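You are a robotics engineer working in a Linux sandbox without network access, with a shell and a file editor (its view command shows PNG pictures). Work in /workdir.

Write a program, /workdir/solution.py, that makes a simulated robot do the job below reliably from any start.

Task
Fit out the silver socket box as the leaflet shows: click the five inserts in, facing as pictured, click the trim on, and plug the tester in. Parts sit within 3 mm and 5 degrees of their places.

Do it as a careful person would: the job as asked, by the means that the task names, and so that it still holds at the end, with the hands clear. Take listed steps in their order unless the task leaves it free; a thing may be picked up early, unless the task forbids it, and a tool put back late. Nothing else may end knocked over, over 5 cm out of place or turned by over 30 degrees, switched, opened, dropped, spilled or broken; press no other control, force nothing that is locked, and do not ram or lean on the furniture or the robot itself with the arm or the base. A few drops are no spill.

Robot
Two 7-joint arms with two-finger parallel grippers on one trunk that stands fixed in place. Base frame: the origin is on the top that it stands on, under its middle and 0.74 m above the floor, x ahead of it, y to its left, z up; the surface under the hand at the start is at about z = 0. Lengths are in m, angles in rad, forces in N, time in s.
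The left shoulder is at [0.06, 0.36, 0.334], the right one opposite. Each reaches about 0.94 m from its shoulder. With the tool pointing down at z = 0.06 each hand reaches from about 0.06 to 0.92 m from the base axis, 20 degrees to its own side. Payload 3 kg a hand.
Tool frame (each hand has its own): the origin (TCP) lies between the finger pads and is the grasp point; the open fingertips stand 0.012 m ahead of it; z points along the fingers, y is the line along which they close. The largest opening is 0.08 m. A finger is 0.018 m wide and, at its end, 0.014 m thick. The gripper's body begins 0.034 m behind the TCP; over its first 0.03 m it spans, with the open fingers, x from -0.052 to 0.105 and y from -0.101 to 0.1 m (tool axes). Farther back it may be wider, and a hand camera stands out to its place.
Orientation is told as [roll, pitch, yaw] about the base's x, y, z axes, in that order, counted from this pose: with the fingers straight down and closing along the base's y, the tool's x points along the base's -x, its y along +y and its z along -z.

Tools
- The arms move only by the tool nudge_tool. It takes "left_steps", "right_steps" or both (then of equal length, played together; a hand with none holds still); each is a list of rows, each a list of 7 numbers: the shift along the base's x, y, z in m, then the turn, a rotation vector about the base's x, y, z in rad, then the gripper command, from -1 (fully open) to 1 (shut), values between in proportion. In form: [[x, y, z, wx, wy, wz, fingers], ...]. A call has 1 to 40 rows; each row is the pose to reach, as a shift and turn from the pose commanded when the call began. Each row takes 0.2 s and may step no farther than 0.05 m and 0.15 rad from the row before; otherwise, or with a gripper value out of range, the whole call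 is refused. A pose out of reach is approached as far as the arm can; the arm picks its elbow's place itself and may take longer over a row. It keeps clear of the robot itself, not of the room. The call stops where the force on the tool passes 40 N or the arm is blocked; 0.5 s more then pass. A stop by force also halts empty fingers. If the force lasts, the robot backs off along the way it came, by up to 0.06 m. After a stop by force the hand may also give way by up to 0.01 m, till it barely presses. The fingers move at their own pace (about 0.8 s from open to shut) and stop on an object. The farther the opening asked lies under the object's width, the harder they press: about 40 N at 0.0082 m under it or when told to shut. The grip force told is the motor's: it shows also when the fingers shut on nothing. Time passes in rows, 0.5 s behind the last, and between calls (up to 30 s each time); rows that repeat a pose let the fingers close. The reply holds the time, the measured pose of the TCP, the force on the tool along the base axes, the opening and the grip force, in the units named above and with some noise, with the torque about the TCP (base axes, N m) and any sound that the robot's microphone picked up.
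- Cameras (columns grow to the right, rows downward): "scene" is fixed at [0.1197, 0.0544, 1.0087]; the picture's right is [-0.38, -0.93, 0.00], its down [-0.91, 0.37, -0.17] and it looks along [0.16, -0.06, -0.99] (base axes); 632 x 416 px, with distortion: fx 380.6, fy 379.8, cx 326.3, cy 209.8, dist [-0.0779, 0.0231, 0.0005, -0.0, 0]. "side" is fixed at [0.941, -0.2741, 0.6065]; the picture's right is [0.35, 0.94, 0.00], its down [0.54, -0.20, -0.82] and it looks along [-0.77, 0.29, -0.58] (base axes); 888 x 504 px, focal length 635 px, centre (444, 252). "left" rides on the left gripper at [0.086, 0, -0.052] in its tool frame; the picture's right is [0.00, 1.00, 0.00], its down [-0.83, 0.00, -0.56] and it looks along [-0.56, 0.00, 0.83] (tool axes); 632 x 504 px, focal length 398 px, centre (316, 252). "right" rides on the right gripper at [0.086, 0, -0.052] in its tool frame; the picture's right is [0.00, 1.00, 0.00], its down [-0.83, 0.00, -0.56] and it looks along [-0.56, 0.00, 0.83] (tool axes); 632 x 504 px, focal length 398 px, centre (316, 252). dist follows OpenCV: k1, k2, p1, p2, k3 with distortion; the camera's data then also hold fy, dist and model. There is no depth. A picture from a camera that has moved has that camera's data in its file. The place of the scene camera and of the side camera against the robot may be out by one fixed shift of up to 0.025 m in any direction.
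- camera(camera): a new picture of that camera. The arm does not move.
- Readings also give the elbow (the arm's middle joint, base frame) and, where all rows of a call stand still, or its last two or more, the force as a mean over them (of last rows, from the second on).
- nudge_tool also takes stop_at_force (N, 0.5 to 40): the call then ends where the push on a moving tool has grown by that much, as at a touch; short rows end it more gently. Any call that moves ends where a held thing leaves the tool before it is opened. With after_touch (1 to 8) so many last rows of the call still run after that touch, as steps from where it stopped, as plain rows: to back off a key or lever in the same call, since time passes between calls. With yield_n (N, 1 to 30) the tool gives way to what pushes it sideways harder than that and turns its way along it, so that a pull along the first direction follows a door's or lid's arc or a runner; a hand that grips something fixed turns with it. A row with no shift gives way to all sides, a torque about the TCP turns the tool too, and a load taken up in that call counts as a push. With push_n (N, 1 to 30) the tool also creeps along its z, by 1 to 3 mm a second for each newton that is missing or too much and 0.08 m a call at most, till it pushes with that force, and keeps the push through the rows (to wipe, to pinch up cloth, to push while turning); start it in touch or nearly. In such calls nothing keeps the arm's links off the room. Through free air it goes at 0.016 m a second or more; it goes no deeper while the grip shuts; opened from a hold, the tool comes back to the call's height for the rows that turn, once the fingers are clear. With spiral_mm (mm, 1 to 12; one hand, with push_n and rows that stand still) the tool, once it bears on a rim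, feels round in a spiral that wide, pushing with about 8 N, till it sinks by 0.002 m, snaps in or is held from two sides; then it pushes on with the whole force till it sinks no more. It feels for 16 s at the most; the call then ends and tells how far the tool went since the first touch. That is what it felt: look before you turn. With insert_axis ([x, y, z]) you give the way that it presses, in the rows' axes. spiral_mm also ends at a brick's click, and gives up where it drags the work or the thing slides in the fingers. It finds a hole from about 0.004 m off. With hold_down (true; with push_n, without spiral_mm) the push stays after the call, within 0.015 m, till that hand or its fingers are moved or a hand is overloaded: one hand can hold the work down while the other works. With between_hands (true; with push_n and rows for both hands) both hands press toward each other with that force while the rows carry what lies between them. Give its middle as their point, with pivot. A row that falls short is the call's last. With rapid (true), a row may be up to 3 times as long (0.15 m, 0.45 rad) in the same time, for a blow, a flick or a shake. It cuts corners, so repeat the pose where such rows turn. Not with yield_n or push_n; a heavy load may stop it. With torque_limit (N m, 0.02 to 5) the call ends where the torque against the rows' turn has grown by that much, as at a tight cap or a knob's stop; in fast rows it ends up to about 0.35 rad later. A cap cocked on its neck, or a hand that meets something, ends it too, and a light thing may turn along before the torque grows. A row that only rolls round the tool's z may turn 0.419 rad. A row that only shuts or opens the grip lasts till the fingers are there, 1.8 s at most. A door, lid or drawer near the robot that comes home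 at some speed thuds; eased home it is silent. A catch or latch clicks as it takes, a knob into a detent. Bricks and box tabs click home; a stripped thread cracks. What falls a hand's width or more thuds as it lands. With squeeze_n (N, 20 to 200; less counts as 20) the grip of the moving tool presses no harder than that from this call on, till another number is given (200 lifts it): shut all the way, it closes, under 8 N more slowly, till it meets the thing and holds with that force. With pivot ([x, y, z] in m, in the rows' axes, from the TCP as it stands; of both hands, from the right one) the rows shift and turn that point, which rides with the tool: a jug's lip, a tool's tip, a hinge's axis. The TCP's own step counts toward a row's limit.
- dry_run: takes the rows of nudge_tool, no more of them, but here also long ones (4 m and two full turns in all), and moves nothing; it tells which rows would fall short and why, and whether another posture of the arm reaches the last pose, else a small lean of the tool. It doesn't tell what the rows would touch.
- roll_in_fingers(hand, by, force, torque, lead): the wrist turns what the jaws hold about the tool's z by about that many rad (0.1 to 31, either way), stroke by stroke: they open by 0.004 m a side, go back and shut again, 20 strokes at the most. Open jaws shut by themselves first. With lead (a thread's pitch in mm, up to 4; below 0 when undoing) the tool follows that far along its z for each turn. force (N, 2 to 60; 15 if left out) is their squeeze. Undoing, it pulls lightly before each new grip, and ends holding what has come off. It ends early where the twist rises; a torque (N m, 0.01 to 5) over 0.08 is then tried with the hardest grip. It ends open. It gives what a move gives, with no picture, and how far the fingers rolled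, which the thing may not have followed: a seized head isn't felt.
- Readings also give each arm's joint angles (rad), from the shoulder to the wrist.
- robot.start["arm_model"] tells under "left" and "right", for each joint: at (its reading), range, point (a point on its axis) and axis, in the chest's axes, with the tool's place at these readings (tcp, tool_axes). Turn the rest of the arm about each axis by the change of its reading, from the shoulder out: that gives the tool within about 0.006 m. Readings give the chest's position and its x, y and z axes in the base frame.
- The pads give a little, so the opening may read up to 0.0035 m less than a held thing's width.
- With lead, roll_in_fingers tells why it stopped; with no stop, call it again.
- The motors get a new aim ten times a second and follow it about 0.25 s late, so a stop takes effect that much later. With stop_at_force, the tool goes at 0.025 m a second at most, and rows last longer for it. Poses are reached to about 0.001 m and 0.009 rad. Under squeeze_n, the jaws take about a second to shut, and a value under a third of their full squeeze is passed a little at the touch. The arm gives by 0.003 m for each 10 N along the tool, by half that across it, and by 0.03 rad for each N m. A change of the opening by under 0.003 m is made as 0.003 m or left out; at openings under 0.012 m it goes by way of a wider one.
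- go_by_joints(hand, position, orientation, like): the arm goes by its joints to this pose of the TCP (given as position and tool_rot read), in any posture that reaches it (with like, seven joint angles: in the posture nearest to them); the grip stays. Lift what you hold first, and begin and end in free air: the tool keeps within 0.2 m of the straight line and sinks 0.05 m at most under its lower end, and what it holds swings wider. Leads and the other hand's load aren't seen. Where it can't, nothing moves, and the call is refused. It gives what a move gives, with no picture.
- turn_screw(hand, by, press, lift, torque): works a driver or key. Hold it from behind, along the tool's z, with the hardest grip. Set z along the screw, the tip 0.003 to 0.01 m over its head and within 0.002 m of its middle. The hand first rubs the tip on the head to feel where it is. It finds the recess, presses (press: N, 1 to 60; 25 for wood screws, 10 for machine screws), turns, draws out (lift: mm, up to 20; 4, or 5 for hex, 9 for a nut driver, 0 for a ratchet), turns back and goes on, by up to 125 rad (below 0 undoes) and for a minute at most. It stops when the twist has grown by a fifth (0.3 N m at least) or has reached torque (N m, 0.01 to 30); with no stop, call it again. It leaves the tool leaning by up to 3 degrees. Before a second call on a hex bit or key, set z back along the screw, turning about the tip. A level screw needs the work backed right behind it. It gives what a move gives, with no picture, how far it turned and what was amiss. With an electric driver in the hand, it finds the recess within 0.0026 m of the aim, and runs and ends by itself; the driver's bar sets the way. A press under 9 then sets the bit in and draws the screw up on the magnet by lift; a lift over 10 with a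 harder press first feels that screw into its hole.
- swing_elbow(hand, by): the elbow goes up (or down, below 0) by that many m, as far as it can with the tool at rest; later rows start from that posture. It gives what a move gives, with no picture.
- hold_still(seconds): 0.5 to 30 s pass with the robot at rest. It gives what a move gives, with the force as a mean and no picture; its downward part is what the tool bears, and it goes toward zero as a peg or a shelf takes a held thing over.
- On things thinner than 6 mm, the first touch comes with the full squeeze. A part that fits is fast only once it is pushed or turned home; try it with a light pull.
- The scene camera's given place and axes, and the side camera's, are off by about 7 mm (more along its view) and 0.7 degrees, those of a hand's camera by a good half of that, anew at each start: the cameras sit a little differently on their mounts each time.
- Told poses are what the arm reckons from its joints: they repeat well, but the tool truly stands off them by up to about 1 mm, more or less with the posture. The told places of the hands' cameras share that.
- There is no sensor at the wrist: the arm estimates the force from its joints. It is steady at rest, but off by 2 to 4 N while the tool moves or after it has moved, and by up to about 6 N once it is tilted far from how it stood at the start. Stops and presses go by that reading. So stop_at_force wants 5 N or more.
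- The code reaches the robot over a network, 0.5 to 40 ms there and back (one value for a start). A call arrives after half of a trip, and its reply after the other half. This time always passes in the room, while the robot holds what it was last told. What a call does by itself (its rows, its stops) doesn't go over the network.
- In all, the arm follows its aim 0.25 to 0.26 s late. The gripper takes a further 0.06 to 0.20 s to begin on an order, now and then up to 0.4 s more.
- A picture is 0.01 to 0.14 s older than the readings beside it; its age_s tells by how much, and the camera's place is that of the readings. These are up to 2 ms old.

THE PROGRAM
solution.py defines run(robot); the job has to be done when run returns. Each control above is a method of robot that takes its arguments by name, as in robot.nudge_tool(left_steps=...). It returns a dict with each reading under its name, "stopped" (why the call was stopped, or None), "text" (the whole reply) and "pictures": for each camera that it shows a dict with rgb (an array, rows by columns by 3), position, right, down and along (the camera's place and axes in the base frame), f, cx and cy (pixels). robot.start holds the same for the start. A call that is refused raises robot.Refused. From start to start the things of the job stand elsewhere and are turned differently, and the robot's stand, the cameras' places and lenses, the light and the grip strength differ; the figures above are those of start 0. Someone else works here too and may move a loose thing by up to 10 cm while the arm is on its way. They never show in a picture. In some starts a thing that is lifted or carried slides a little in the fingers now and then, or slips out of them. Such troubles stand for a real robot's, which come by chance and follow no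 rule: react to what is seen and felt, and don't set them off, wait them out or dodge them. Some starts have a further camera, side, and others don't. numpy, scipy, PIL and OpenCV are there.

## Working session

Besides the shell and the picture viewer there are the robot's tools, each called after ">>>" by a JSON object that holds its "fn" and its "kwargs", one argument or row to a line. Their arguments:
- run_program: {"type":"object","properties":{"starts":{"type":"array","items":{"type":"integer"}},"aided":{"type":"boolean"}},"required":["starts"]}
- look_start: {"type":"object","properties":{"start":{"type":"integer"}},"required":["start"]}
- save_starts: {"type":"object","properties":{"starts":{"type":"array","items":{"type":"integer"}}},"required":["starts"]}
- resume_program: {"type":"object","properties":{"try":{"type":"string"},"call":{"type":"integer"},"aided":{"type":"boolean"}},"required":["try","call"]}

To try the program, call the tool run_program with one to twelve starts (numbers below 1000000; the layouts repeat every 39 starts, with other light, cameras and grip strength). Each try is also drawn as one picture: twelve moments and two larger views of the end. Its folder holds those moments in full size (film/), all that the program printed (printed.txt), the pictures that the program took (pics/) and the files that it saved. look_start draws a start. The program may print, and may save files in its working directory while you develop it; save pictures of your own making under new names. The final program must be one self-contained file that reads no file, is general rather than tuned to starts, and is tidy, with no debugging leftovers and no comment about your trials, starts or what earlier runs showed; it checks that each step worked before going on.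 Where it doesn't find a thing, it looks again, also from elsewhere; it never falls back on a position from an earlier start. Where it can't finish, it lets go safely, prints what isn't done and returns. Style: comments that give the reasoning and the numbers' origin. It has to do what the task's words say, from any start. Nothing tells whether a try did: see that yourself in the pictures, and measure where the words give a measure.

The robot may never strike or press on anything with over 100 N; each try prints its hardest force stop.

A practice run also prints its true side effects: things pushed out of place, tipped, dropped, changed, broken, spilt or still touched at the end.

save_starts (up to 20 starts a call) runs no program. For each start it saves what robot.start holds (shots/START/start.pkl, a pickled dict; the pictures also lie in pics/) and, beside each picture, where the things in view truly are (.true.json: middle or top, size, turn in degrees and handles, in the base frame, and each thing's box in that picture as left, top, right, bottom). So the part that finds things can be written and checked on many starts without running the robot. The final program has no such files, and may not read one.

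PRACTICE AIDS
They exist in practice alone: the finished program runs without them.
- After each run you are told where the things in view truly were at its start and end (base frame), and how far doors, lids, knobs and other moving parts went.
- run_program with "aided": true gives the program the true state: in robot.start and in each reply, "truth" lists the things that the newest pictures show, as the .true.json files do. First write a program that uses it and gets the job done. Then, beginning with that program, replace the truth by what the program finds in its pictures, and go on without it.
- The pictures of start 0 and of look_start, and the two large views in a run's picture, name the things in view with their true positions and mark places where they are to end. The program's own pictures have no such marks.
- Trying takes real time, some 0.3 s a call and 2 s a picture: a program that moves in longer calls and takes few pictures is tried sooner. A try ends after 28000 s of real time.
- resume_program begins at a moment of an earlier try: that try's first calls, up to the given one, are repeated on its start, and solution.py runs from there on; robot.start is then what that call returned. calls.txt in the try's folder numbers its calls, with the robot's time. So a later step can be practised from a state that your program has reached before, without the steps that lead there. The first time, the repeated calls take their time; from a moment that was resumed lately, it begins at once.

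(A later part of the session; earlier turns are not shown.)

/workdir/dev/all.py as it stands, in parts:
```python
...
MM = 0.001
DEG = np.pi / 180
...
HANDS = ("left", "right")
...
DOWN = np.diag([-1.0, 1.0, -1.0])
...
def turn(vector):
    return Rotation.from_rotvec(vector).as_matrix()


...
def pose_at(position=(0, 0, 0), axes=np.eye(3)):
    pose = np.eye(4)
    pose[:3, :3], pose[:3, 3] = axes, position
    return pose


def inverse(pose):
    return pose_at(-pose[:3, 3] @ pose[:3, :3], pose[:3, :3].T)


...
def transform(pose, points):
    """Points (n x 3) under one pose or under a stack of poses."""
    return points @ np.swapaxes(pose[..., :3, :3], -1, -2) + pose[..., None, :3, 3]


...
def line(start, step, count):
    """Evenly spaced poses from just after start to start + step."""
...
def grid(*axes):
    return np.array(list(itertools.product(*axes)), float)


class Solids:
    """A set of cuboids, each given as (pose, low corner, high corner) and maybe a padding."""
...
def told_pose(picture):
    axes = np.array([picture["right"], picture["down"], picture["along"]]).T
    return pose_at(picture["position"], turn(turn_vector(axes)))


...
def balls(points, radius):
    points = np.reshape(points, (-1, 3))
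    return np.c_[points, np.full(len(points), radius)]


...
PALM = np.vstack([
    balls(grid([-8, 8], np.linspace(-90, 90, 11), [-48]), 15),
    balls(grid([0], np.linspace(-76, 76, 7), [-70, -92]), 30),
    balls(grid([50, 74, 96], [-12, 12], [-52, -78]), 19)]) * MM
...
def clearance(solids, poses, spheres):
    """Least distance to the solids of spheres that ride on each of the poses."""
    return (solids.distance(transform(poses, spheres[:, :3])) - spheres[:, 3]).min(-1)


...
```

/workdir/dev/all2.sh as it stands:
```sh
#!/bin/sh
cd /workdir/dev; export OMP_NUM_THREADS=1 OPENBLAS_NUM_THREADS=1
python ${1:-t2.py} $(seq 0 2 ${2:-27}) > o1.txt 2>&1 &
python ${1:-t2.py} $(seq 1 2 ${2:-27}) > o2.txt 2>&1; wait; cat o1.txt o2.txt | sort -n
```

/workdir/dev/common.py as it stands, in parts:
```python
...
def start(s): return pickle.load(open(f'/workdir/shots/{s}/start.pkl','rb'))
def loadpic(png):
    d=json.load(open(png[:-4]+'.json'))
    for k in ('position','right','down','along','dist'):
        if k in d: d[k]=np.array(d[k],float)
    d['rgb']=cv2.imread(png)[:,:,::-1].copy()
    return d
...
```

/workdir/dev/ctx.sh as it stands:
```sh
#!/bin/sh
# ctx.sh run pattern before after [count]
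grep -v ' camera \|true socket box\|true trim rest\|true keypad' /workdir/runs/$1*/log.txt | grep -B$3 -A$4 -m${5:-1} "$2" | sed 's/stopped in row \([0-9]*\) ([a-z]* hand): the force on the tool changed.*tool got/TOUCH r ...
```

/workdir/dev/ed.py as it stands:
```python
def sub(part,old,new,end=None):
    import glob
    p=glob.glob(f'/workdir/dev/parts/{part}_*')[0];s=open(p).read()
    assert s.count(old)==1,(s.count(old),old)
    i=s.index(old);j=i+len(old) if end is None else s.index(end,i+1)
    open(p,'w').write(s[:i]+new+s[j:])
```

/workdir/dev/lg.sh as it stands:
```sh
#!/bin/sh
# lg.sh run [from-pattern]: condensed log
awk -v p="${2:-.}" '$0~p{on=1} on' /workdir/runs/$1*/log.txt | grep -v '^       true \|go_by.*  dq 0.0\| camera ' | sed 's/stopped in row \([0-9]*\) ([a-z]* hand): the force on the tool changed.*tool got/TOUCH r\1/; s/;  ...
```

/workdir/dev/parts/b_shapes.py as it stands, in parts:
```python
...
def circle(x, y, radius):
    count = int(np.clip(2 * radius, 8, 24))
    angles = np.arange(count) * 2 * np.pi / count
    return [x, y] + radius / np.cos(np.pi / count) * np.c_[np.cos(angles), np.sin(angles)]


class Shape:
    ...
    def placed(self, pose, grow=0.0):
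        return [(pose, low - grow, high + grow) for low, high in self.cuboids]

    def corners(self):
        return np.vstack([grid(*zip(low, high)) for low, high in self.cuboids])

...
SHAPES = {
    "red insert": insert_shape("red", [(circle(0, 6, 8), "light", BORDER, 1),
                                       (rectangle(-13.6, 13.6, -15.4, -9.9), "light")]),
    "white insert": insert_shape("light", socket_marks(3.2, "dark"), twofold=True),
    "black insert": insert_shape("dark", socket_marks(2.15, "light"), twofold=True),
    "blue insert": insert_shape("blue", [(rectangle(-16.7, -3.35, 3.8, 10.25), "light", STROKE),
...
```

>>> {"fn": "run_program", "kwargs": {
  "starts": [5,12,13,24],
  "aided": true
}}

```text
start 5: the program ran to its end; ended at 690 s after 343 calls; force stops 0; side effects: tester stand was pushed out of place; picture: runs/032_start5/film.png
truly, at the start (base frame, m): red breaker insert middle [0.237, -0.129, 0.019], turned 43.0 degrees; white socket insert middle [0.191, 0.378, 0.019], turned -178.0 degrees; black socket insert middle [0.458, 0.078, 0.019], turned 6.0 degrees; blue charger insert middle [0.361, 0.341, 0.019], turned 105.0 degrees; green network insert middle [0.294, 0.419, 0.019], turned 98.0 degrees; black trim frame middle [0.35, 0.087, 0.016], turned -97.0 degrees; yellow socket tester middle [0.101, 0.011, 0.018], turned -46.0 degrees; socket box leaflet middle [0.614, 0.274, 0.133], turned -88.0 degrees; trim rest middle [0.35, 0.087, 0.006], turned -97.0 degrees; keypad lock leaflet middle [0.9, -0.025, 0.133], turned 90.0 degrees
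truly, at the end (base frame, m): red breaker insert middle [0.25, 0.279, 0.031], turned -90.0 degrees; white socket insert middle [0.25, 0.227, 0.031], turned 90.0 degrees; black socket insert middle [0.25, 0.175, 0.031], turned 90.0 degrees; blue charger insert middle [0.25, 0.123, 0.031], turned -90.0 degrees; green network insert middle [0.25, 0.071, 0.031], turned -90.0 degrees; black trim frame middle [0.25, 0.175, 0.046], turned -90.0 degrees; yellow socket tester middle [0.25, 0.227, 0.059], turned -90.0 degrees; socket box leaflet middle [0.614, 0.274, 0.133], turned -88.0 degrees
red insert: no way to carry it
tester: the fingers did not get round it
tester: things do not lie as they did
tester: the fingers did not get round it
tester: no way to take it
tester: things do not lie as they did
tester: the fingers did not get round it
tester: no way to take it
tester: things do not lie as they did
All parts are fitted.

start 12: the program ran to its end; ended at 632 s after 329 calls; force stops 0; side effects: none; picture: runs/032_start12/film.png
truly, at the start (base frame, m): red breaker insert middle [0.102, -0.191, 0.019], turned -33.0 degrees; white socket insert middle [0.243, 0.059, 0.019], turned 99.0 degrees; black socket insert middle [0.351, -0.188, 0.019], turned -73.0 degrees; blue charger insert middle [0.067, 0.189, 0.019], turned 79.0 degrees; green network insert middle [0.303, 0.313, 0.019], turned 168.0 degrees; black trim frame middle [0.406, 0.132, 0.016], turned -95.0 degrees; yellow socket tester middle [0.167, 0.194, 0.018], turned -74.0 degrees; socket box leaflet middle [0.579, 0.161, 0.133], turned -95.0 degrees; trim rest middle [0.406, 0.132, 0.006], turned -95.0 degrees; keypad lock leaflet middle [0.95, -0.125, 0.133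], turned 90.0 degrees
truly, at the end (base frame, m): red breaker insert middle [0.3, 0.179, 0.031], turned -90.0 degrees; white socket insert middle [0.3, 0.127, 0.031], turned 90.0 degrees; black socket insert middle [0.3, 0.075, 0.031], turned -90.0 degrees; blue charger insert middle [0.3, 0.023, 0.031], turned -90.0 degrees; green network insert middle [0.3, -0.029, 0.031], turned -90.0 degrees; black trim frame middle [0.3, 0.075, 0.046], turned -90.0 degrees; yellow socket tester middle [0.3, 0.127, 0.059], turned -90.0 degrees
red insert: it cannot be made out between the fingers
blue insert: it left the fingers
tester: things do not lie as they did
All parts are fitted.

start 13: the program ran to its end; ended at 597 s after 301 calls; force stops 0; side effects: none; picture: runs/032_start13/film.png
truly, at the start (base frame, m): red breaker insert middle [0.135, 0.016, 0.019], turned 114.0 degrees; white socket insert middle [0.194, 0.293, 0.019], turned -161.0 degrees; black socket insert middle [0.274, -0.128, 0.019], turned -82.0 degrees; blue charger insert middle [0.235, 0.393, 0.019], turned -152.0 degrees; green network insert middle [0.193, 0.204, 0.019], turned -176.0 degrees; black trim frame middle [0.341, 0.19, 0.016], turned -89.0 degrees; yellow socket tester middle [0.328, -0.039, 0.018], turned 147.0 degrees; socket box leaflet middle [0.633, 0.13, 0.133], turned -90.0 degrees; trim rest middle [0.341, 0.19, 0.006], turned -89.0 degrees; keypad lock leaflet middle [0.9, -0.075, 0.133], turned 90.0 degrees
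truly, at the end (base frame, m): red breaker insert middle [0.25, 0.229, 0.031], turned -90.0 degrees; white socket insert middle [0.25, 0.177, 0.031], turned -90.0 degrees; black socket insert middle [0.25, 0.125, 0.031], turned -90.0 degrees; blue charger insert middle [0.25, 0.073, 0.031], turned -90.0 degrees; green network insert middle [0.25, 0.021, 0.031], turned -90.0 degrees; black trim frame middle [0.25, 0.125, 0.046], turned -90.0 degrees; yellow socket tester middle [0.25, 0.177, 0.059], turned -90.0 degrees
blue insert: no way to carry it
tester: things do not lie as they did
All parts are fitted.

start 24: the program ran to its end; ended at 625 s after 318 calls; force stops 0; side effects: none; picture: runs/032_start24/film.png
truly, at the start (base frame, m): red breaker insert middle [0.322, -0.312, 0.019], turned 90.0 degrees; white socket insert middle [0.204, 0.005, 0.019], turned 9.0 degrees; black socket insert middle [0.416, -0.399, 0.019], turned -177.0 degrees; blue charger insert middle [0.378, 0.236, 0.019], turned 2.0 degrees; green network insert middle [0.188, 0.259, 0.019], turned -26.0 degrees; black trim frame middle [0.384, -0.134, 0.016], turned -87.0 degrees; yellow socket tester middle [0.234, -0.124, 0.018], turned -166.0 degrees; socket box leaflet middle [0.682, 0.059, 0.133], turned -87.0 degrees; trim rest middle [0.384, -0.134, 0.006], turned -87.0 degrees; tester stand middle [0.245, -0.245, 0.013], turned -90.0 degrees
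truly, at the end (base frame, m): red breaker insert middle [0.3, 0.079, 0.031], turned -90.0 degrees; white socket insert middle [0.3, 0.027, 0.031], turned 90.0 degrees; black socket insert middle [0.3, -0.025, 0.031], turned -90.0 degrees; blue charger insert middle [0.3, -0.077, 0.031], turned -90.0 degrees; green network insert middle [0.3, -0.129, 0.031], turned -90.0 degrees; black trim frame middle [0.3, -0.025, 0.046], turned -90.0 degrees; yellow socket tester middle [0.3, 0.027, 0.059], turned -90.0 degrees
tester: it cannot be made out between the fingers
tester: held like this it cannot be let go
All parts are fitted.
```

```bash
cd /workdir/dev; ./lg.sh 032_start5 '===== tester' | head -190; grep -n 'stand' ../runs/032_start5/log.txt | cut -c1-150 | head -50
```

```text
===== tester
next_move tester left take [101.7 -4.9 35. 180. -65. 134.4] goal [ 310. -160. 17.8 90. 0. 45. ] slack 0 open 0.051 (1.6s)
refit tester 0.71 [ 93.9 2.6 20.5 89.7 3.3 -45.3] d[ 0.4 -0.8 2.7 2.1 2.5 0.4] 
 #250 t494 nudge l [149.1 -53.3 67. ] [ 0.4 64.8 -45.2] F [-3.3 0.4 -3.2] gap 51.1 
 #251 t497 nudge l [133.5 -36.9 55.6] [ -1.2 67.2 -46.7] F [-2.1 1. -1.4] gap 51.1 TOUCH r8 
TROUBLE the fingers did not get round it
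 #252 t500 nudge l [172. -76.4 78.5] [ -0.9 67.9 -46.3] F [-4.5 2.5 -2.5] gap 51.1 
 #254 t504 nudge l [117.5 2.6 251.4] [ 0.1 29.1 0.2] F [-0.2 1.1 -1.7] gap 79.9 
find tester False 0.81 [ 93.2 4.4 17.8 90. 0. 134.1] 
refit tester 0.00 [250.5 227.2 68.7 0. -0. -89.4] d[ 1.1 0. 0.2 -0. -0. 0.4] 
find_seated tester 0.00 [249.4 227.1 68.7 0. -0. -89.8] d[ 0. 0. 0.2 -0. -0. 0. ] 
next_move tester right take [100.6 11.6 20.5 180. 25. 44.1] goal [249.4 227.1 68.5 0. 0. -89.8] slack 0.006 open 0.056 
refit stand 0.85 [192.3 -43.8 12.5 0. -0.1 90.3] d[ -2.4 0.8 0. 0. -0.1 179.9] 
refit tester 0.84 [ 93.8 3.9 17.8 90. 0. -46.1] d[ 0.6 -0.5 0.1 0. -0. 179.9] 
TROUBLE things do not lie as they did
next_move tester right take [ 101.9 -4.5 35.1 -180. -65. 133.9] goal [ 330. -120. 17.8 90. 0. -45. ] slack 0 open 0.051 (1.6s)
refit tester 0.69 [ 93.6 4.1 17.8 90. -0. -45.9] d[-0.2 0.2 -0. -0. -0. 0.2] 
 #266 t528 nudge r [149. -53.4 66.6] [ -0.1 65. -46. ] F [0. 0.6 0.1] gap 51.1 
 #267 t530 nudge r [125.6 -29.2 52.1] [ 0.1 63.9 -46. ] F [-0.4 -1.7 0.6] gap 51.1 TOUCH r9 
TROUBLE the fingers did not get round it
 #268 t533 nudge r [162.6 -67.4 77.3] [ -0.2 65.1 -46.2] F [-0.5 -0.2 0.6] gap 51.1 
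 #270 t537 nudge r [117.1 4.7 251.8] [ 0. 29.1 0.1] F [ 1.3 -0.3 0.4] gap 79.9 
find tester False 0.85 [ 93.5 4.4 17.8 90. -0. 133.3] 
refit tester 0.00 [249.4 227.1 68.5 0. 0. -89.8] d[0. 0. 0. 0. 0. 0.] 
find_seated tester 0.00 [249.4 227.1 68.5 0. 0. -89.8] d[0. 0. 0. 0. 0. 0.] 
next_move tester NONE 
make_room tester NONE 
TROUBLE no way to take it
find tester False 0.79 [ 93.6 4.3 17.8 90. -0. 133.6] 
refit tester 0.00 [249.4 227.1 68.5 0. 0. -89.8] d[0. 0. 0. 0. 0. 0.] 
find_seated tester 0.00 [249.4 227.1 68.5 0. 0. -89.8] d[0. 0. 0. 0. 0. 0.] 
next_move tester right take [101.6 -4.2 35.1 180. -65. 133.6] goal [ 330. -120. 17.8 90. -0. 135. ] slack 0 open 0.051 (2.0s)
refit tester 0.74 [ 94. 2.8 19.8 89.2 2.7 -45.5] d[ 0.5 -1.4 2. -3.9 2.2 -179. ] 
TROUBLE things do not lie as they did
next_move tester left take [ 96.5 0.6 34.1 -178.1 -65. 132.8] goal [ 330. -120. 17.8 90. 0. 45. ] slack 0 open 0.051 (1.6s)
refit tester 0.70 [ 93.9 2.9 20.7 89.8 2.1 -45.4] d[-0.1 0. 0.9 -0. -0.8 0. ] 
 #281 t557 nudge l [144.2 -47. 65.6] [ -1.9 65. -47.2] F [-1.8 0.5 -4.2] gap 51.1 
 #282 t559 nudge l [119.4 -23.1 51.7] [ -0.3 63.8 -45.9] F [-0.2 -0.5 1.9] gap 51.1 
 #283 t560 nudge l [117.2 -21.9 51.4] [ -0.4 63.4 -46. ] F [-1.4 1.8 1.4] gap 51.1 TOUCH r4 
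TROUBLE the fingers did not get round it
 #284 t563 nudge l [155.3 -59.2 75.7] [ -0.6 64.5 -46.2] F [-4.1 1.8 -1.5] gap 51.1 
 #286 t567 nudge l [117.7 3.2 251.1] [ 0. 29.3 0. ] F [-1.6 0.2 -0.8] gap 79.9 
find tester False 0.83 [ 93.1 4.5 17.7 90. -0. -45.7] 
refit tester 0.00 [249.8 227.2 68.6 -0. -0. -87.9] d[ 0.4 0. 0.1 -0. -0. 1.9] 
find_seated tester 0.00 [249.4 227.1 68.9 0. -0. -89.8] d[ 0. 0. 0.4 -0. -0. 0. ] 
next_move tester NONE 
make_room tester NONE 
TROUBLE no way to take it
find tester False 0.83 [ 93.3 4.7 17.8 90. -0. 133.6] 
refit tester 0.00 [249.6 227.1 68.5 0. -0. -89.7] d[ 0.2 0. 0. -0. -0. 0.1] 
find_seated tester 0.00 [249.4 227.1 68.8 0. -0. -89.8] d[ 0. 0. 0.3 -0. -0. 0. ] 
next_move tester right take [101.4 -3.8 35. 180. -65. 133.6] goal [ 330. -120. 17.8 90. -0. 135. ] slack 0 open 0.051 (2.1s)
refit tester 0.68 [ 93.2 4.1 17.8 90. 0. -46.2] d[ -0.1 -0.6 0.1 -0.1 -0. -179.8] 
TROUBLE things do not lie as they did
next_move tester left take [ 101.3 -4.4 35.1 -179.9 -65. 133.7] goal [ 330. -120. 17.8 90. 0. 45. ] slack 0 open 0.051 (1.5s)
refit tester 0.61 [ 92.9 4.1 17.8 90. 0. -44.6] d[-0.3 0. -0. 0. -0. 1.6] 
refit tester 0.65 [ 92.7 4.2 17.8 90. 0. -44.2] d[-1.1 1.6 -2.9 -1. -1.4 0.1] 
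 #299 t591 nudge l [148.3 -53. 66.9] [ -0.3 65. -46.6] F [-3.8 0.5 -1.8] gap 51.1 
 #300 t593 nudge l [124.2 -26.4 49.8] [ -0.2 65.1 -44.5] F [-3. 1. -3.5] gap 51.1 
 #301 t596 nudge l [100.7 -4. 34.9] [ -0.2 65.1 -44. ] F [-0.5 0.1 -2.5] gap 51.1 
find_held tester 0.45 d[-1. -0.3 0. -0. 0. 0. ] 
 #303 t598 nudge l [100.6 -3.9 34.9] [ 0.3 64.8 -43.5] F [-0.8 -0.1 -3.3] gap 35.9 
 #304 t606 nudge l [ 338.4 -111.7 104.1] [-0.2 65.2 44.8] F [-2.5 -1.1 -0.4] gap 35.9 
find_held tester 0.75 d[-1.9 -0.1 0.3 0. 0. -0. ] 
 #306 t608 nudge l [ 336.8 -112.4 68.3] [ 0.6 64.9 45.3] F [-1.5 0.3 -3.9] gap 35.9 
 #307 t612 nudge l [ 337.8 -111.7 37.4] [-0.7 64.9 44.4] F [-1.6 1.5 -2.7] gap 35.9 
 #308 t614 nudge l [ 337.8 -111.7 37.4] [-0.7 64.9 44.4] F [-1.9 1.7 -2.3] gap 44.0 
 #309 t616 nudge l [375.9 -72.7 63.2] [-0.8 64.9 44.4] F [-2.5 1.6 -2. ] gap 44.0 
next_move tester right take [ 333.2 -123.2 19.5 180. -55. 135. ] goal [249.4 227.1 68.5 0. 0. -89.8] slack 0.006 open 0.056 
refit tester 0.93 [ 330.2 -122.7 17.8 90. -0. 44.5] d[ 0.2 -2.7 0. -0. -0. -0.5] 
 #315 t626 nudge r [ 376.2 -166.1 62.8] [ 0. 55.1 -44.8] F [ 1. -0.5 -0.6] gap 55.9 
 #316 t628 nudge r [ 353.9 -147. 38.8] [ 0. 55.1 -45.8] F [ 1.5 -0.5 1.2] gap 55.9 
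 #317 t631 nudge r [ 332.9 -125.7 20.5] [ 0.3 54.7 -45.4] F [-0.3 -0.9 0.9] gap 55.9 
find_held tester 0.80 d[-0.3 0.5 -0.1 0. -0. -0. ] 
 #319 t633 nudge r [ 333.2 -125.8 20.5] [ 0.3 54.7 -45.2] F [-0.1 -1.1 1. ] gap 40.0 
 #320 t642 nudge r [286.9 67.5 151.2] [ 0. 5.5 78.3] F [ 1.5 -0.3 1.3] gap 40.0 
 #321 t648 nudge r [250.2 227.7 109.6] [ -0.2 -35.1 180. ] F [-0.2 -0.2 0.6] gap 40.0 
find_held tester 0.94 d[ 0.4 -0.4 0.1 0. -0. -0. ] 
box_in [ 0.5 -0.2 -0.1 -0.1 0. -0.1] 
 #323 t649 nudge r [251.7 227.2 95.9] [ 0.2 -35.1 -179.9] F [1.2 1. 0.6] gap 40.0 
find_held tester 0.88 d[ 0. -0. -0. 0. -0. 0.] 
box_in [ 0.5 -0.2 0.2 -0.1 0.1 -0.1] 
 #325 t654 nudge r [252.4 227.2 78.6] [ 0.2 -35.1 -180. ] F [0.4 0.9 1.6] gap 40.0 TOUCH r20 
 #326 t655 nudge r [252.4 227.2 78.6] [ 0.2 -35.1 -180. ] F [0.2 1.2 1. ] gap 48.1 
 #327 t658 nudge r [286.1 227.5 127.6] [ 0.2 -35.1 -180. ] F [0.3 0.2 0.2] gap 48.1 
 #329 t662 nudge r [249.2 227.4 144.4] [ -0.1 0.1 -89.7] F [0.4 0.5 0.5] gap 79.9 
box_in [ 0.3 -0.1 -0.3 -0.1 0. -0.2] 
refit tester 0.92 [249.3 227.9 75.2 -0. -0.1 90.2] d[ -0.1 0.8 6.7 0. 0.1 -179.9] 
refit tester 0.92 [249.3 227.9 75.2 0. 0.1 -89.8] d[-0.1 0.8 1. 0.1 -0. 0.1] 
find_seated tester 0.96 [249.3 227.3 74.6 0. 0. -89.8] d[-0.1 0.2 6.1 0. -0. 0. ] 
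 #331 t664 nudge r [249.2 227.4 144.3] [ -0.1 0.1 -89.7] F [0.5 0.5 0.6] gap 44.0 
 #332 t665 nudge r [250. 227.2 119.4] [ -0.1 0.1 -90.1] F [-0.2 0.6 -0.6] gap 44.0 
 #333 t668 nudge r [249.9 227. 84.5] [ 0.2 -0.6 -90.1] F [-0.6 0. 1.5] gap 44.0 
 #334 t670 nudge r [250.2 226.8 84.3] [ 0.2 -0.6 -90. ] F [-0.6 -0.1 1.5] gap 35.9 
 #335 t674 nudge r [250.2 227. 82.4] [ 0.3 -0.8 -90. ] F [-2.1 -8. 23.2] gap 35.9 
 #336 t678 nudge r [250.3 227.2 78.1] [ 0.2 -0.5 -90. ] F [0.6 0.4 1.1] gap 35.9 TOUCH r13 HEARD snap 
 #337 t679 nudge r [250.2 227.2 78. ] [ 0.2 -0.5 -90. ] F [0.6 0.5 0.7] gap 44.0 
 #338 t682 nudge r [249.3 227.2 138.2] [ 0.2 -0.5 -90. ] F [-0.7 1.5 -1.5] gap 44.0 
 #340 t684 nudge r [249.4 230.2 157.5] [ 0. 4.2 -90.1] F [ 0.4 1.4 -0.8] gap 79.9 
box_in [ 0.4 -0.4 -0.2 -0.1 0. -0.2] 
refit tester 0.93 [249.4 227.8 68.7 -0. 0. -89.7] d[0. 0.7 0.2 0. 0. 0.1] 
refit tester 0.93 [249.4 227.8 68.7 0. -0. 90.3] d[ 0.1 0.5 -5.9 -0. 0.1 -179.9] 
find_seated tester 0.96 [249.4 227.3 68. -0. 0. -89.8] d[ 0. 0.2 -0.5 0. 0. 0. ] 
26:       true tester stand (0.195, -0.045, 0.013, -90.0, 0)
39:TROUBLE no arm can stand there
40:TROUBLE no arm can stand there
54:find stand False 0.78 [195.  -44.8  12.4   0.   -0.   89.9] (0.6s)
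55:find stand False 0.25 [784.7  18.1  12.5  -0.    0.   89.5] (0.6s)
56:find stand False 0.82 [194.4 -45.1  12.4  -0.   -0.  -89.7] (0.6s)
57:find stand False 0.12 [ 784.7 -271.2   12.5   -0.     0.   -90.7] (0.6s)
90:refit stand 0.80 [194.9 -44.6  12.5  -0.   -0.  -90.2] d[ 0.5  0.5  0.1 -0.  -0.  -0.6] (0.1s)
112:refit stand 0.80 [194.7 -44.6  12.5   0.    0.  -89.6] d[-0.2  0.   0.   0.  -0.   0.6] (0.1s)
472:       true tester stand (0.191, -0.043, 0.012, -90.0, 0)
475:       true tester stand (0.192, -0.044, 0.013, -90.0, 0)
488:refit stand 0.85 [192.3 -43.8  12.5   0.   -0.1  90.3] d[ -2.4   0.8   0.    0.   -0.1 179.9] (0.1s)
500:       true tester stand (0.188, -0.04, 0.013, -90.0, 0)
503:       true tester stand (0.189, -0.041, 0.013, -90.0, 0)
532:       true tester stand (0.187, -0.039, 0.012, -91.0, 0)
534:       true tester stand (0.183, -0.036, 0.012, -91.0, 0)
537:       true tester stand (0.186, -0.038, 0.013, -91.0, 0)
569:       true tester stand (0.181, -0.032, 0.013, -94.0, 0)
571:       true tester stand (0.162, -0.005, 0.013, -109.0, 0)
578:       true tester stand (0.163, -0.005, 0.013, -108.0, 0)
```

View /workdir/runs/032_start5/film.png

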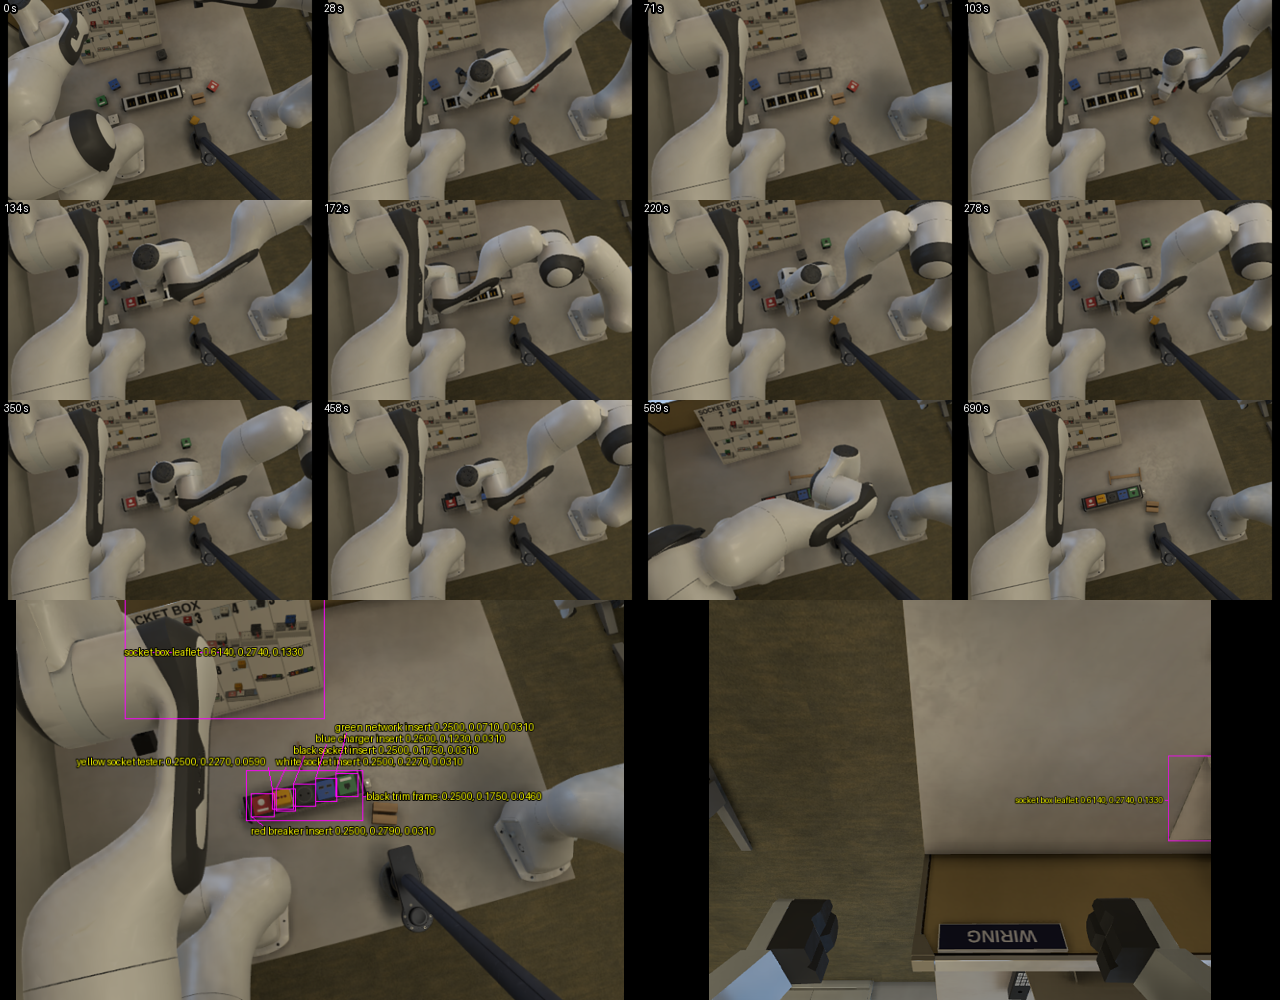

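```bash
cd /workdir/dev; python - <<'E'
from lib import *
np.set_printoptions(precision=1,suppress=True,linewidth=200)
def T(p,r): return pose_at(np.array(p)*MM,Rotation.from_euler('xyz',np.array(r)*DEG).as_matrix()@DOWN)
for p,r,s in [([149.1,-53.3,67],[.4,64.8,-45.2],(195,-45,-90)),([133.5,-36.9,55.6],[-1.2,67.2,-46.7],(191,-43,-90)),([125.6,-29.2,52.1],[.1,63.9,-46],(188,-40,-90)),([117.2,-21.9,51.4],[-.4,63.4,-46],(183,-36,-91)),([124.2,-26.4,49.8],[-.2,65.1,-44.5],(181,-32,-94)),([100.7,-4,34.9],[-.2,65.1,-44],(162,-5,-109))]:
    t=T(p,r);S=pose_at([s[0]*MM,s[1]*MM,.0125],turn(s[2]*DEG*Z))
    c=transform(inverse(t)@S,SHAPES['stand'].corners())*1000
    print(c[1::2].tolist() and c[1::2].round(0).tolist(),'model clearance',clearance(Solids(SHAPES['stand'].placed(S)),t,PALM)*1000, 'floor',(transform(t,PALM[:,:3])[:,2]-PALM[:,3]).min()*1000)
E
ls ../runs/032_start5/film; ls ../runs/032_start5/pics | head -5
```

```text
[[-32.0, 41.0, 30.0], [-48.0, 78.0, -3.0], [-51.0, -1.0, -9.0], [-66.0, 36.0, -42.0]] model clearance 40.25179609937782 floor 64.9307686844769
[[-30.0, 39.0, 7.0], [-44.0, 77.0, -27.0], [-47.0, -3.0, -32.0], [-61.0, 35.0, -66.0]] model clearance 26.253006958099018 floor 51.0913672144892
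[[-29.0, 40.0, 2.0], [-45.0, 77.0, -31.0], [-48.0, -2.0, -37.0], [-64.0, 35.0, -70.0]] model clearance 26.04664847347839 floor 50.963721935737105
[[-31.0, 40.0, -3.0], [-47.0, 77.0, -36.0], [-50.0, -2.0, -41.0], [-66.0, 34.0, -74.0]] model clearance 25.542640296646933 floor 50.45734551916784
[[-25.0, 42.0, 6.0], [-41.0, 75.0, -30.0], [-41.0, -4.0, -30.0], [-58.0, 30.0, -66.0]] model clearance 22.647426176222535 floor 47.6209717695823
[[-13.0, 58.0, -4.0], [-32.0, 80.0, -47.0], [-23.0, 4.0, -27.0], [-43.0, 25.0, -69.0]] model clearance 7.747426176222535 floor 32.72097176958229
00_0s.png
01_28s.png
02_71s.png
03_103s.png
04_134s.png
05_172s.png
06_220s.png
07_278s.png
08_350s.png
09_458s.png
10_569s.png
11_690s.png
000_left.json
000_left.png
000_right.json
000_right.png
000_scene.json
```

View /workdir/start0/pics/000_side.png

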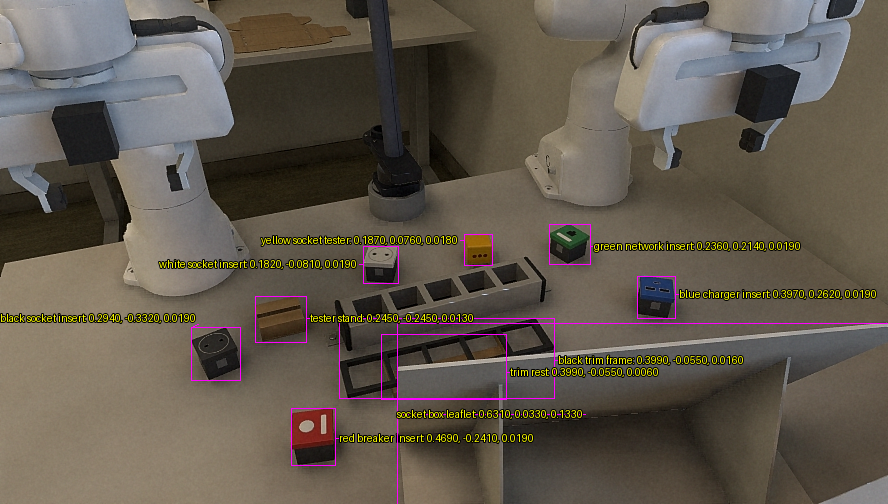

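```bash
cd /workdir/dev; mkdir -p ../v; cat > blk.py <<'E'
from lib import *
import json
ims=[]
for s in (0,5,3,9):
    f=f'/workdir/shots/{s}/pics/000_side.png'
    try: p=loadpic(f)
    except Exception as e: continue
    S=start(s)
    for h in HANDS:
        t=pose_at(S[h+'_position'],Rotation.from_euler('xyz',S[h+'_tool_rot']).as_matrix()@DOWN)
        C=told_pose(p)
        def pr(P): l=(P-C[:3,3])@C[:3,:3];return np.array([p['cx'],p['cy']])+p['f']*l[...,:2]/l[...,2:]
        k=3;im=cv2.resize(p['rgb'][:,:,::-1],None,fx=k,fy=k,interpolation=cv2.INTER_CUBIC);im=np.clip(im*1.5,0,255).astype(np.uint8)
        c=grid((-52,-22),(-21,21),(-30,-72))*MM;uv=pr(transform(t,c))*k
        for i,j in itertools.combinations(range(8),2):
            if bin(i^j).count('1')==1: cv2.line(im,tuple(uv[i].astype(int).tolist()),tuple(uv[j].astype(int).tolist()),(0,255,0),1)
        for P in grid([0],(-40,40),[12])*MM: cv2.circle(im,tuple((pr(transform(t,P[None]))[0]*k).astype(int).tolist()),3,(0,0,255),-1)
        ims.append(cv2.getRectSubPix(im,(700,520),tuple((pr(transform(t,np.array([[0,0,-.04]])))[0]*k).tolist())))
ims=ims[:4];cv2.imwrite('../v/blk.png',np.vstack([np.hstack(ims[i:i+2]) for i in range(0,len(ims),2)]))
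E
python blk.py
```

```text
(no output)
```

View /workdir/v/blk.png

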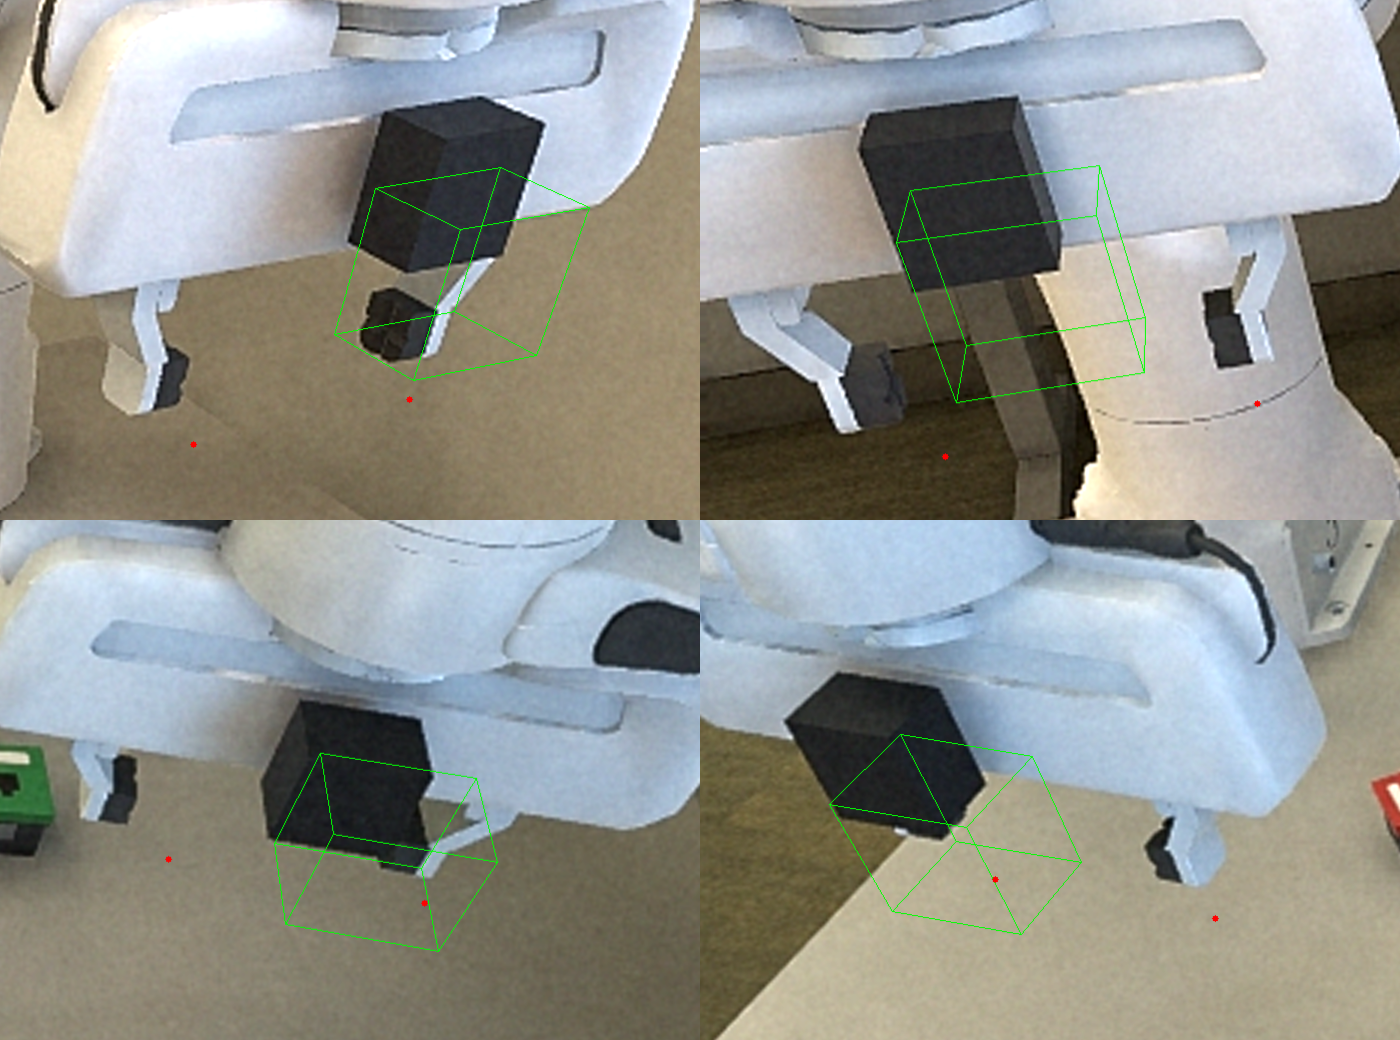

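```bash
cd /workdir/dev; python - <<'E'
from ed import sub
sub('d','''# The gripper's body (0.2 m across, from 0.034 m behind the TCP) and its camera, as spheres.''','''# As spheres: the gripper's body (0.2 m across, from 0.034 m behind the TCP), its camera, and the
# block that stands out by 0.052 m on the other side.''')
sub('d','''[-52, -78]), 19)]) * MM''','''[-52, -78]), 19),
    balls(grid([-46], [-12, 0, 12], [-45, -59, -73]), 8.5)]) * MM''')
E
./all2.sh t2.py; ./ctx.sh 032_start24 'cannot be made out' 14 60
```

```text
0 red :r0/0  whit:l0/0  blac:l15/15+  blue:r0/0+  gree:r15/15  trim:r0/0  test:r0/0 l45/45  8s
1 red :r0/0  whit:r0/0  blac:l15/15  blue:r0/0+  gree:r0/0  trim:r0/0  test:r45/45  4s
2 red :l15/15+  whit:r0/0+  blac:r45/45  blue:r0/0  gree:r0/0  trim:l0/0  test:l35/55  5s
3 red :l0/0  whit:r0/0+  blac:l35/35  blue:r0/0  gree:l0/0  trim:l0/0tight  test:l45/45  5s
4 red :r0/0+  whit:r15/15  blac:l15/15+  blue:r0/0+  gree:r0/0  trim:r0/0  test:l0/0 l35/55+  7s
5 red :r15/15  whit:[gree]l15/15 r25/25+  blac:r0/0  blue:r0/0+  gree:l15/15  trim:r0/0  test:NONE 9s
6 red :l0/0+  whit:r0/0  blac:l25/25+  blue:r35/35  gree:l0/0  trim:r0/0  test:l15/15 r45/45  7s
7 red :r15/15  whit:r0/0++  blac:l0/0+  blue:r0/0+  gree:r0/0  trim:r0/0  test:r45/45  6s
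8 red :r0/0  whit:l0/0  blac:r0/0  blue:r0/0  gree:r25/25  trim:l0/0  test:l0/0+ l45/45  7s
9 red :l15/15+  whit:r0/0  blac:l0/0  blue:l0/0  gree:r15/15  trim:r0/0  test:l25/25 r45/45  10s
10 red :r15/15  whit:r0/0+  blac:l15/15  blue:l0/0  gree:r65/65+  trim:l0/0  test:l0/0+ r45/45  14s
11 red :l0/0  whit:l0/0  blac:r0/0  blue:r0/0  gree:r15/15  trim:l15/15  test:l0/13 r45/45  7s
12 red :l15/15  whit:r0/0  blac:l0/0  blue:[test]r35/35 l65/65 l15/15  gree:r0/0+  trim:r0/0+  test:r0/0+ l45/45  21s
13 red :r0/0  whit:r15/15  blac:r15/15  blue:l35/35  gree:r0/0  trim:r0/0  test:r0/0 r45/45  8s
14 red :l0/0  whit:r0/0  blac:l15/15  blue:r15/15  gree:r15/15+  trim:l0/0 l0/0  test:l35/55  6s
15 red :r15/15  whit:r0/0  blac:l0/0  blue:r0/0  gree:l15/15  trim:r0/0  test:r15/15 r25/65  10s
16 red :r0/0  whit:r15/15+  blac:l25/25  blue:r0/0+  gree:r25/25+  trim:r0/0  test:r45/45  5s
17 red :l0/0  whit:r0/0  blac:r0/0  blue:r0/0  gree:l0/0  trim:r0/0  test:r0/0 l35/55  7s
18 red :l15/15+  whit:r15/15  blac:r0/0  blue:r15/15++  gree:r15/15+  trim:r0/0  test:l0/0 l35/55  11s
19 red :r0/0  whit:r0/0  blac:l0/0  blue:r15/15+  gree:r15/15+  trim:r0/0  test:l0/0 l45/45  9s
20 red :l15/15  whit:r0/0+  blac:l0/0+  blue:r0/0  gree:r15/15+  trim:l0/0  test:r45/45  5s
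21 red :r0/0  whit:l45/45  blac:r0/0  blue:r0/0+  gree:r0/0+  trim:l0/0  test:l25/65+  6s
22 red :r15/15  whit:r0/0  blac:r0/0  blue:r0/0  gree:r0/0+  trim:r0/0  test:l0/0 l45/45+  8s
23 red :r0/0  whit:r0/0+  blac:l0/0+  blue:r25/25+  gree:l45/45  trim:l0/0  test:l35/55  5s
24 red :l0/0+  whit:r0/0  blac:r15/15  blue:r0/0+  gree:r35/35  trim:l0/0  test:l0/0 r45/45  10s
25 red :r15/15  whit:r15/15+  blac:r0/0  blue:l15/15  gree:r15/15  trim:r0/0  test:r0/0 r45/45  8s
26 red :l15/15  whit:r0/0  blac:l0/0  blue:l0/0  gree:r0/0  trim:r0/0  test:r45/45  4s
27 red :l0/0  whit:l15/15  blac:r15/15  blue:l0/0  gree:r15/15  trim:l0/0  test:l0/31+  5s
 #225 t417 nudge l [300. 12.2 195.8] [ 0.1 4.3 -89.9] F [-0.8 1.6 1. ] gap 79.8 
box_in [-0.2 -0. 0.2 -0.1 -0. -0.1] 
refit trim 0.94 [300. -25.9 46.4 -0. 0.2 -90. ] d[-0. -0.7 0.4 0.2 0. 0. ] 
refit trim 0.94 [300. -25.9 46.4 0. -0.2 90. ] d[-0.1 -0.6 -0.8 0.2 0. 0. ] 
find_seated trim 0.94 [300.1 -25.4 46.9 -0. -0. 90. ] d[ 0. -0.2 0.9 0. 0. -180. ] 
===== tester
next_move tester left take [ 231.6 -114.6 33.8 180. 0. 13.1] goal [150. -40. 17.8 90. -0. 135. ] slack 0 open 0.051 (3.7s)
 #227 t422 go_by l [ 231.5 -115. 108.6] [ -0.1 0.2 -167. ] F [-1. 2.3 0.7] gap 79.8 dq 0.01
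refit stand 0.82 [ 244.8 -245.7 12.5 -0. -0. 90.6] d[ 0.2 -0.4 -0. -0. -0. 0.3] 
refit tester 0.76 [ 232.1 -114.1 19.3 88.4 -1.8 -166.6] d[0.5 0.5 1.5 1.2 2.2 0.3] 
 #229 t424 nudge l [ 231.3 -114.8 108.5] [ -0.1 0.2 -167. ] F [-0.8 2. 0.9] gap 51.0 
 #230 t426 nudge l [ 234.5 -115. 70.5] [ -1.7 -2.1 -166.3] F [ 1.3 1.4 -0.4] gap 51.0 
 #231 t429 nudge l [ 232.2 -114. 35.1] [ -1.5 -1.7 -166.8] F [-1. 1.4 1.4] gap 51.0 
find_held tester 0.20 d[ 3.6 0.1 -0.4 -0. 0. 0. ] 
TROUBLE it cannot be made out between the fingers
 #233 t432 nudge l [ 234.3 -114.8 95.1] [ -1.5 -1.7 -166.8] F [-0.3 2.9 0. ] gap 51.0 
 #234 t434 go_by l [ 264.2 -113.8 250.1] [ 0. 14.4 179.9] F [-0.8 1.1 0.7] gap 51.0 dq 0.08
 #235 t436 nudge l [ 264.2 -113.9 250. ] [ 0. 14.4 179.9] F [-0.9 1.1 0.6] gap 79.8 
find tester False 0.60 [ 231.4 -114. 17.7 90. -0. -165.6] 
refit tester 0.00 [300.7 25.3 68. 0. -0. -90.6] d[ 0.6 -1.5 -0.5 -0. -0. -0.5] 
find_seated tester 0.00 [300.2 26.8 66.7 -0. -0. -90. ] d[ 0.1 0. -1.8 -0. 0. 0. ] 
 #237 t439 go_by l [231.5 -82.4 250.5] [ 0.2 14.2 -90. ] F [-0.7 1.4 0.8] gap 79.8 dq 0.03
find tester False 0.77 [ 231.2 -114.4 17.8 90. -0. -168.1] 
refit tester 0.00 [297.9 28.3 71.8 -0. -0. -90.8] d[-2.2 1.5 3.3 -0. 0. -0.7] 
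find_seated tester 0.00 [300.1 26.8 65.9 0. -0. -90. ] d[-0. 0. -2.6 -0. -0. 0. ] 
next_move tester left take [ 230.4 -114.6 33.7 -179.9 -15. 11.9] goal [150. -40. 17.8 90. -0. 135. ] slack 0 open 0.051 (2.3s)
 #239 t444 go_by l [ 211.5 -119. 106.1] [ -0.1 15.1 -168.1] F [-0.2 1. 1.2] gap 79.8 dq 0.01
refit stand 0.76 [ 245.2 -245.4 12.5 -0. -0. 90.3] d[ 0.4 0.3 0. 0. 0. -0.3] 
refit tester 0.67 [ 231.4 -114.4 17.8 90. 0. -168.5] d[ 0.2 0. 0. -0. -0.1 -0.5] 
 #241 t446 nudge l [ 211.8 -119. 106.3] [ -0.1 15.1 -168. ] F [0.1 1.1 0.9] gap 51.0 
 #242 t449 nudge l [ 221.3 -115.9 67.1] [ -0.1 15.1 -168.5] F [-1.1 2. -0.2] gap 51.0 
 #243 t452 nudge l [ 230.4 -114.1 33.9] [ 0.1 15. -168.7] F [-0.2 1.3 1.3] gap 51.0 
find_held tester 0.60 d[ 1.4 -0.3 0.9 0. -0. -0. ] 
 #245 t453 nudge l [ 230.9 -114.4 34. ] [ 0.2 15. -168.7] F [-1.4 1.6 1.6] gap 35.7 
 true yellow socket tester (0.234, -0.124, 0.018, -167.0, 90)
 #246 t461 nudge l [148.5 -38.9 101.9] [ -0.1 15. 135. ] F [-0.7 1.5 -0.9] gap 35.7 
 true yellow socket tester (0.143, -0.046, 0.086, 137.0, 90)
find_held tester 0.84 d[ 0.6 -0.6 -1.5 -0. -4.2 -0. ] 
TROUBLE held like this it cannot be let go
 #248 t469 nudge l [ 229.4 -114.2 43.8] [ -0.1 15. -169.1] F [-2.1 1.2 1.3] gap 35.4 
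 true yellow socket tester (0.232, -0.123, 0.026, -169.0, 90)
 #249 t471 nudge l [ 230.8 -114.4 36.2] [ 0.2 15. -168.5] F [-1.6 0.9 6.1] gap 35.4 
 true yellow socket tester (0.233, -0.124, 0.018, -168.0, 90)
 #250 t472 nudge l [ 230.8 -114.2 36.2] [ 0.1 15. -168.5] F [-0.7 0. 0.8] gap 43.2 
 true yellow socket tester (0.233, -0.123, 0.018, -168.0, 90)
 #251 t475 nudge l [ 216. -116.6 92.1] [ 0.2 15.1 -168.5] F [0. 0.7 2.6] gap 43.2 
 #252 t478 go_by l [255.4 -90.6 250.3] [ -0.1 14. -135.2] F [-0.2 1.9 1.2] gap 43.2 dq 0.12
 #253 t479 nudge l [255.4 -90.6 250.3] [ -0.1 14. -135.2] F [-0.2 1.9 1.3] gap 80.1 
find tester False 0.66 [ 230.9 -113.5 17.8 90. -0. -166.9] 
refit tester 0.00 [302. 28.2 63.5 3.9 -0.7 -87.8] d[ 1.9 1.4 -5. -0.7 -3.9 2.3] 
find_seated tester 0.00 [300.1 26.8 69. -0. 0. -90. ] d[0. 0. 0.5 0. 0. 0. ] 
 #255 t482 go_by l [210.5 -90.6 250.6] [ 0.1 14. -44.9] F [0.3 1.4 2.3] gap 80.1 dq 0.01
find tester False 0.66 [ 231.7 -114.2 17.9 90. -0. -166.9] 
refit tester 0.00 [296.7 26.5 72.4 -0. -0. -87.3] d[-3.4 -0.3 3.9 -0. 0. 2.8] 
find_seated tester 0.00 [300.1 26.9 67.6 0. 0. -90. ] d[-0. 0.1 -0.9 0. -0. -0. ] 
find tester True 0.62 [ 228.2 -112.9 26.1 -99.4 -67.8 16.9] (9.7s)
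find tester True 0.63 [ 232.4 -113.2 20.2 86.7 7.3 -165.7] (8.8s)
 #257 t503 go_by l [ 236.3 -113.7 125. ] [ 0.1 14.3 -0.2] F [-1.7 2.7 0.6] gap 80.1 dq 0.00
 #259 t506 go_by l [ 230.5 -119. 124.6] [ -0.2 14.1 -90. ] F [0.4 0.6 2.6] gap 80.1 dq 0.02
refit tester 0.75 [ 231.4 -113.9 18.3 87.9 -0.7 -167.7] d[ 0.5 -0.4 0.5 1.8 1.2 -0.8] 
refit tester 0.84 [ 231.1 -114. 17.8 89.9 -0. -169.3] d[ 0.2 -0.5 0. 0. 0. -2.4] 
confirm tester 2 0.82 [ 231.4 -113.8 18.2 87.9 0.2 -167.9] (2.5s)
next_move tester left take [ 231.5 -114.4 34.2 177.9 0. -167.9] goal [150. -40. 17.8 90. 0. 0. ] slack 0 open 0.051 (2.2s)
 #261 t513 go_by l [ 231.7 -117.3 109. ] [ 2.3 0.2 12.3] F [-0.5 2.5 1.1] gap 80.1 dq 0.01
refit tester 0.81 [ 231.3 -114. 17.8 89.9 -0. -168.3] d[-0. -0.2 -0.4 -2. -0.3 -0.4] 
 #263 t515 nudge l [ 231.7 -117.3 109. ] [ 2.3 0.2 12.3] F [-0.5 2.4 1.1] gap 51.0 
 #264 t517 nudge l [ 231.9 -114. 69.1] [-0.1 -0.1 11.4] F [-0.4 0.4 1.2] gap 51.0 
 #265 t520 nudge l [ 231.3 -113.8 33.5] [ 0.1 0.2 11.7] F [-2. 2.1 1.4] gap 51.0 
find_held tester 0.61 d[ 1.3 -0.4 -1.6 0. 0. -0. ] 
 #267 t522 nudge l [ 231.2 -113.8 33.7] [ 0.1 0.2 11.7] F [-2. 2.3 1.7] gap 35.4 
 #268 t531 nudge l [185.7 -73.5 99.8] [ 0.2 0.2 -93.6] F [-1.7 1.2 0.8] gap 35.4 
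 true yellow socket tester (0.176, -0.073, 0.084, 87.0, 90)
 #269 t537 nudge l [148.4 -40.4 100.3] [ 0.1 0.3 179.9] F [-1.6 2.9 -1.8] gap 35.4 
 true yellow socket tester (0.148, -0.031, 0.082, 0.0, 90)
find_held tester 0.78 d[-0.5 0.4 3. -0. -0. -0. ] 
```

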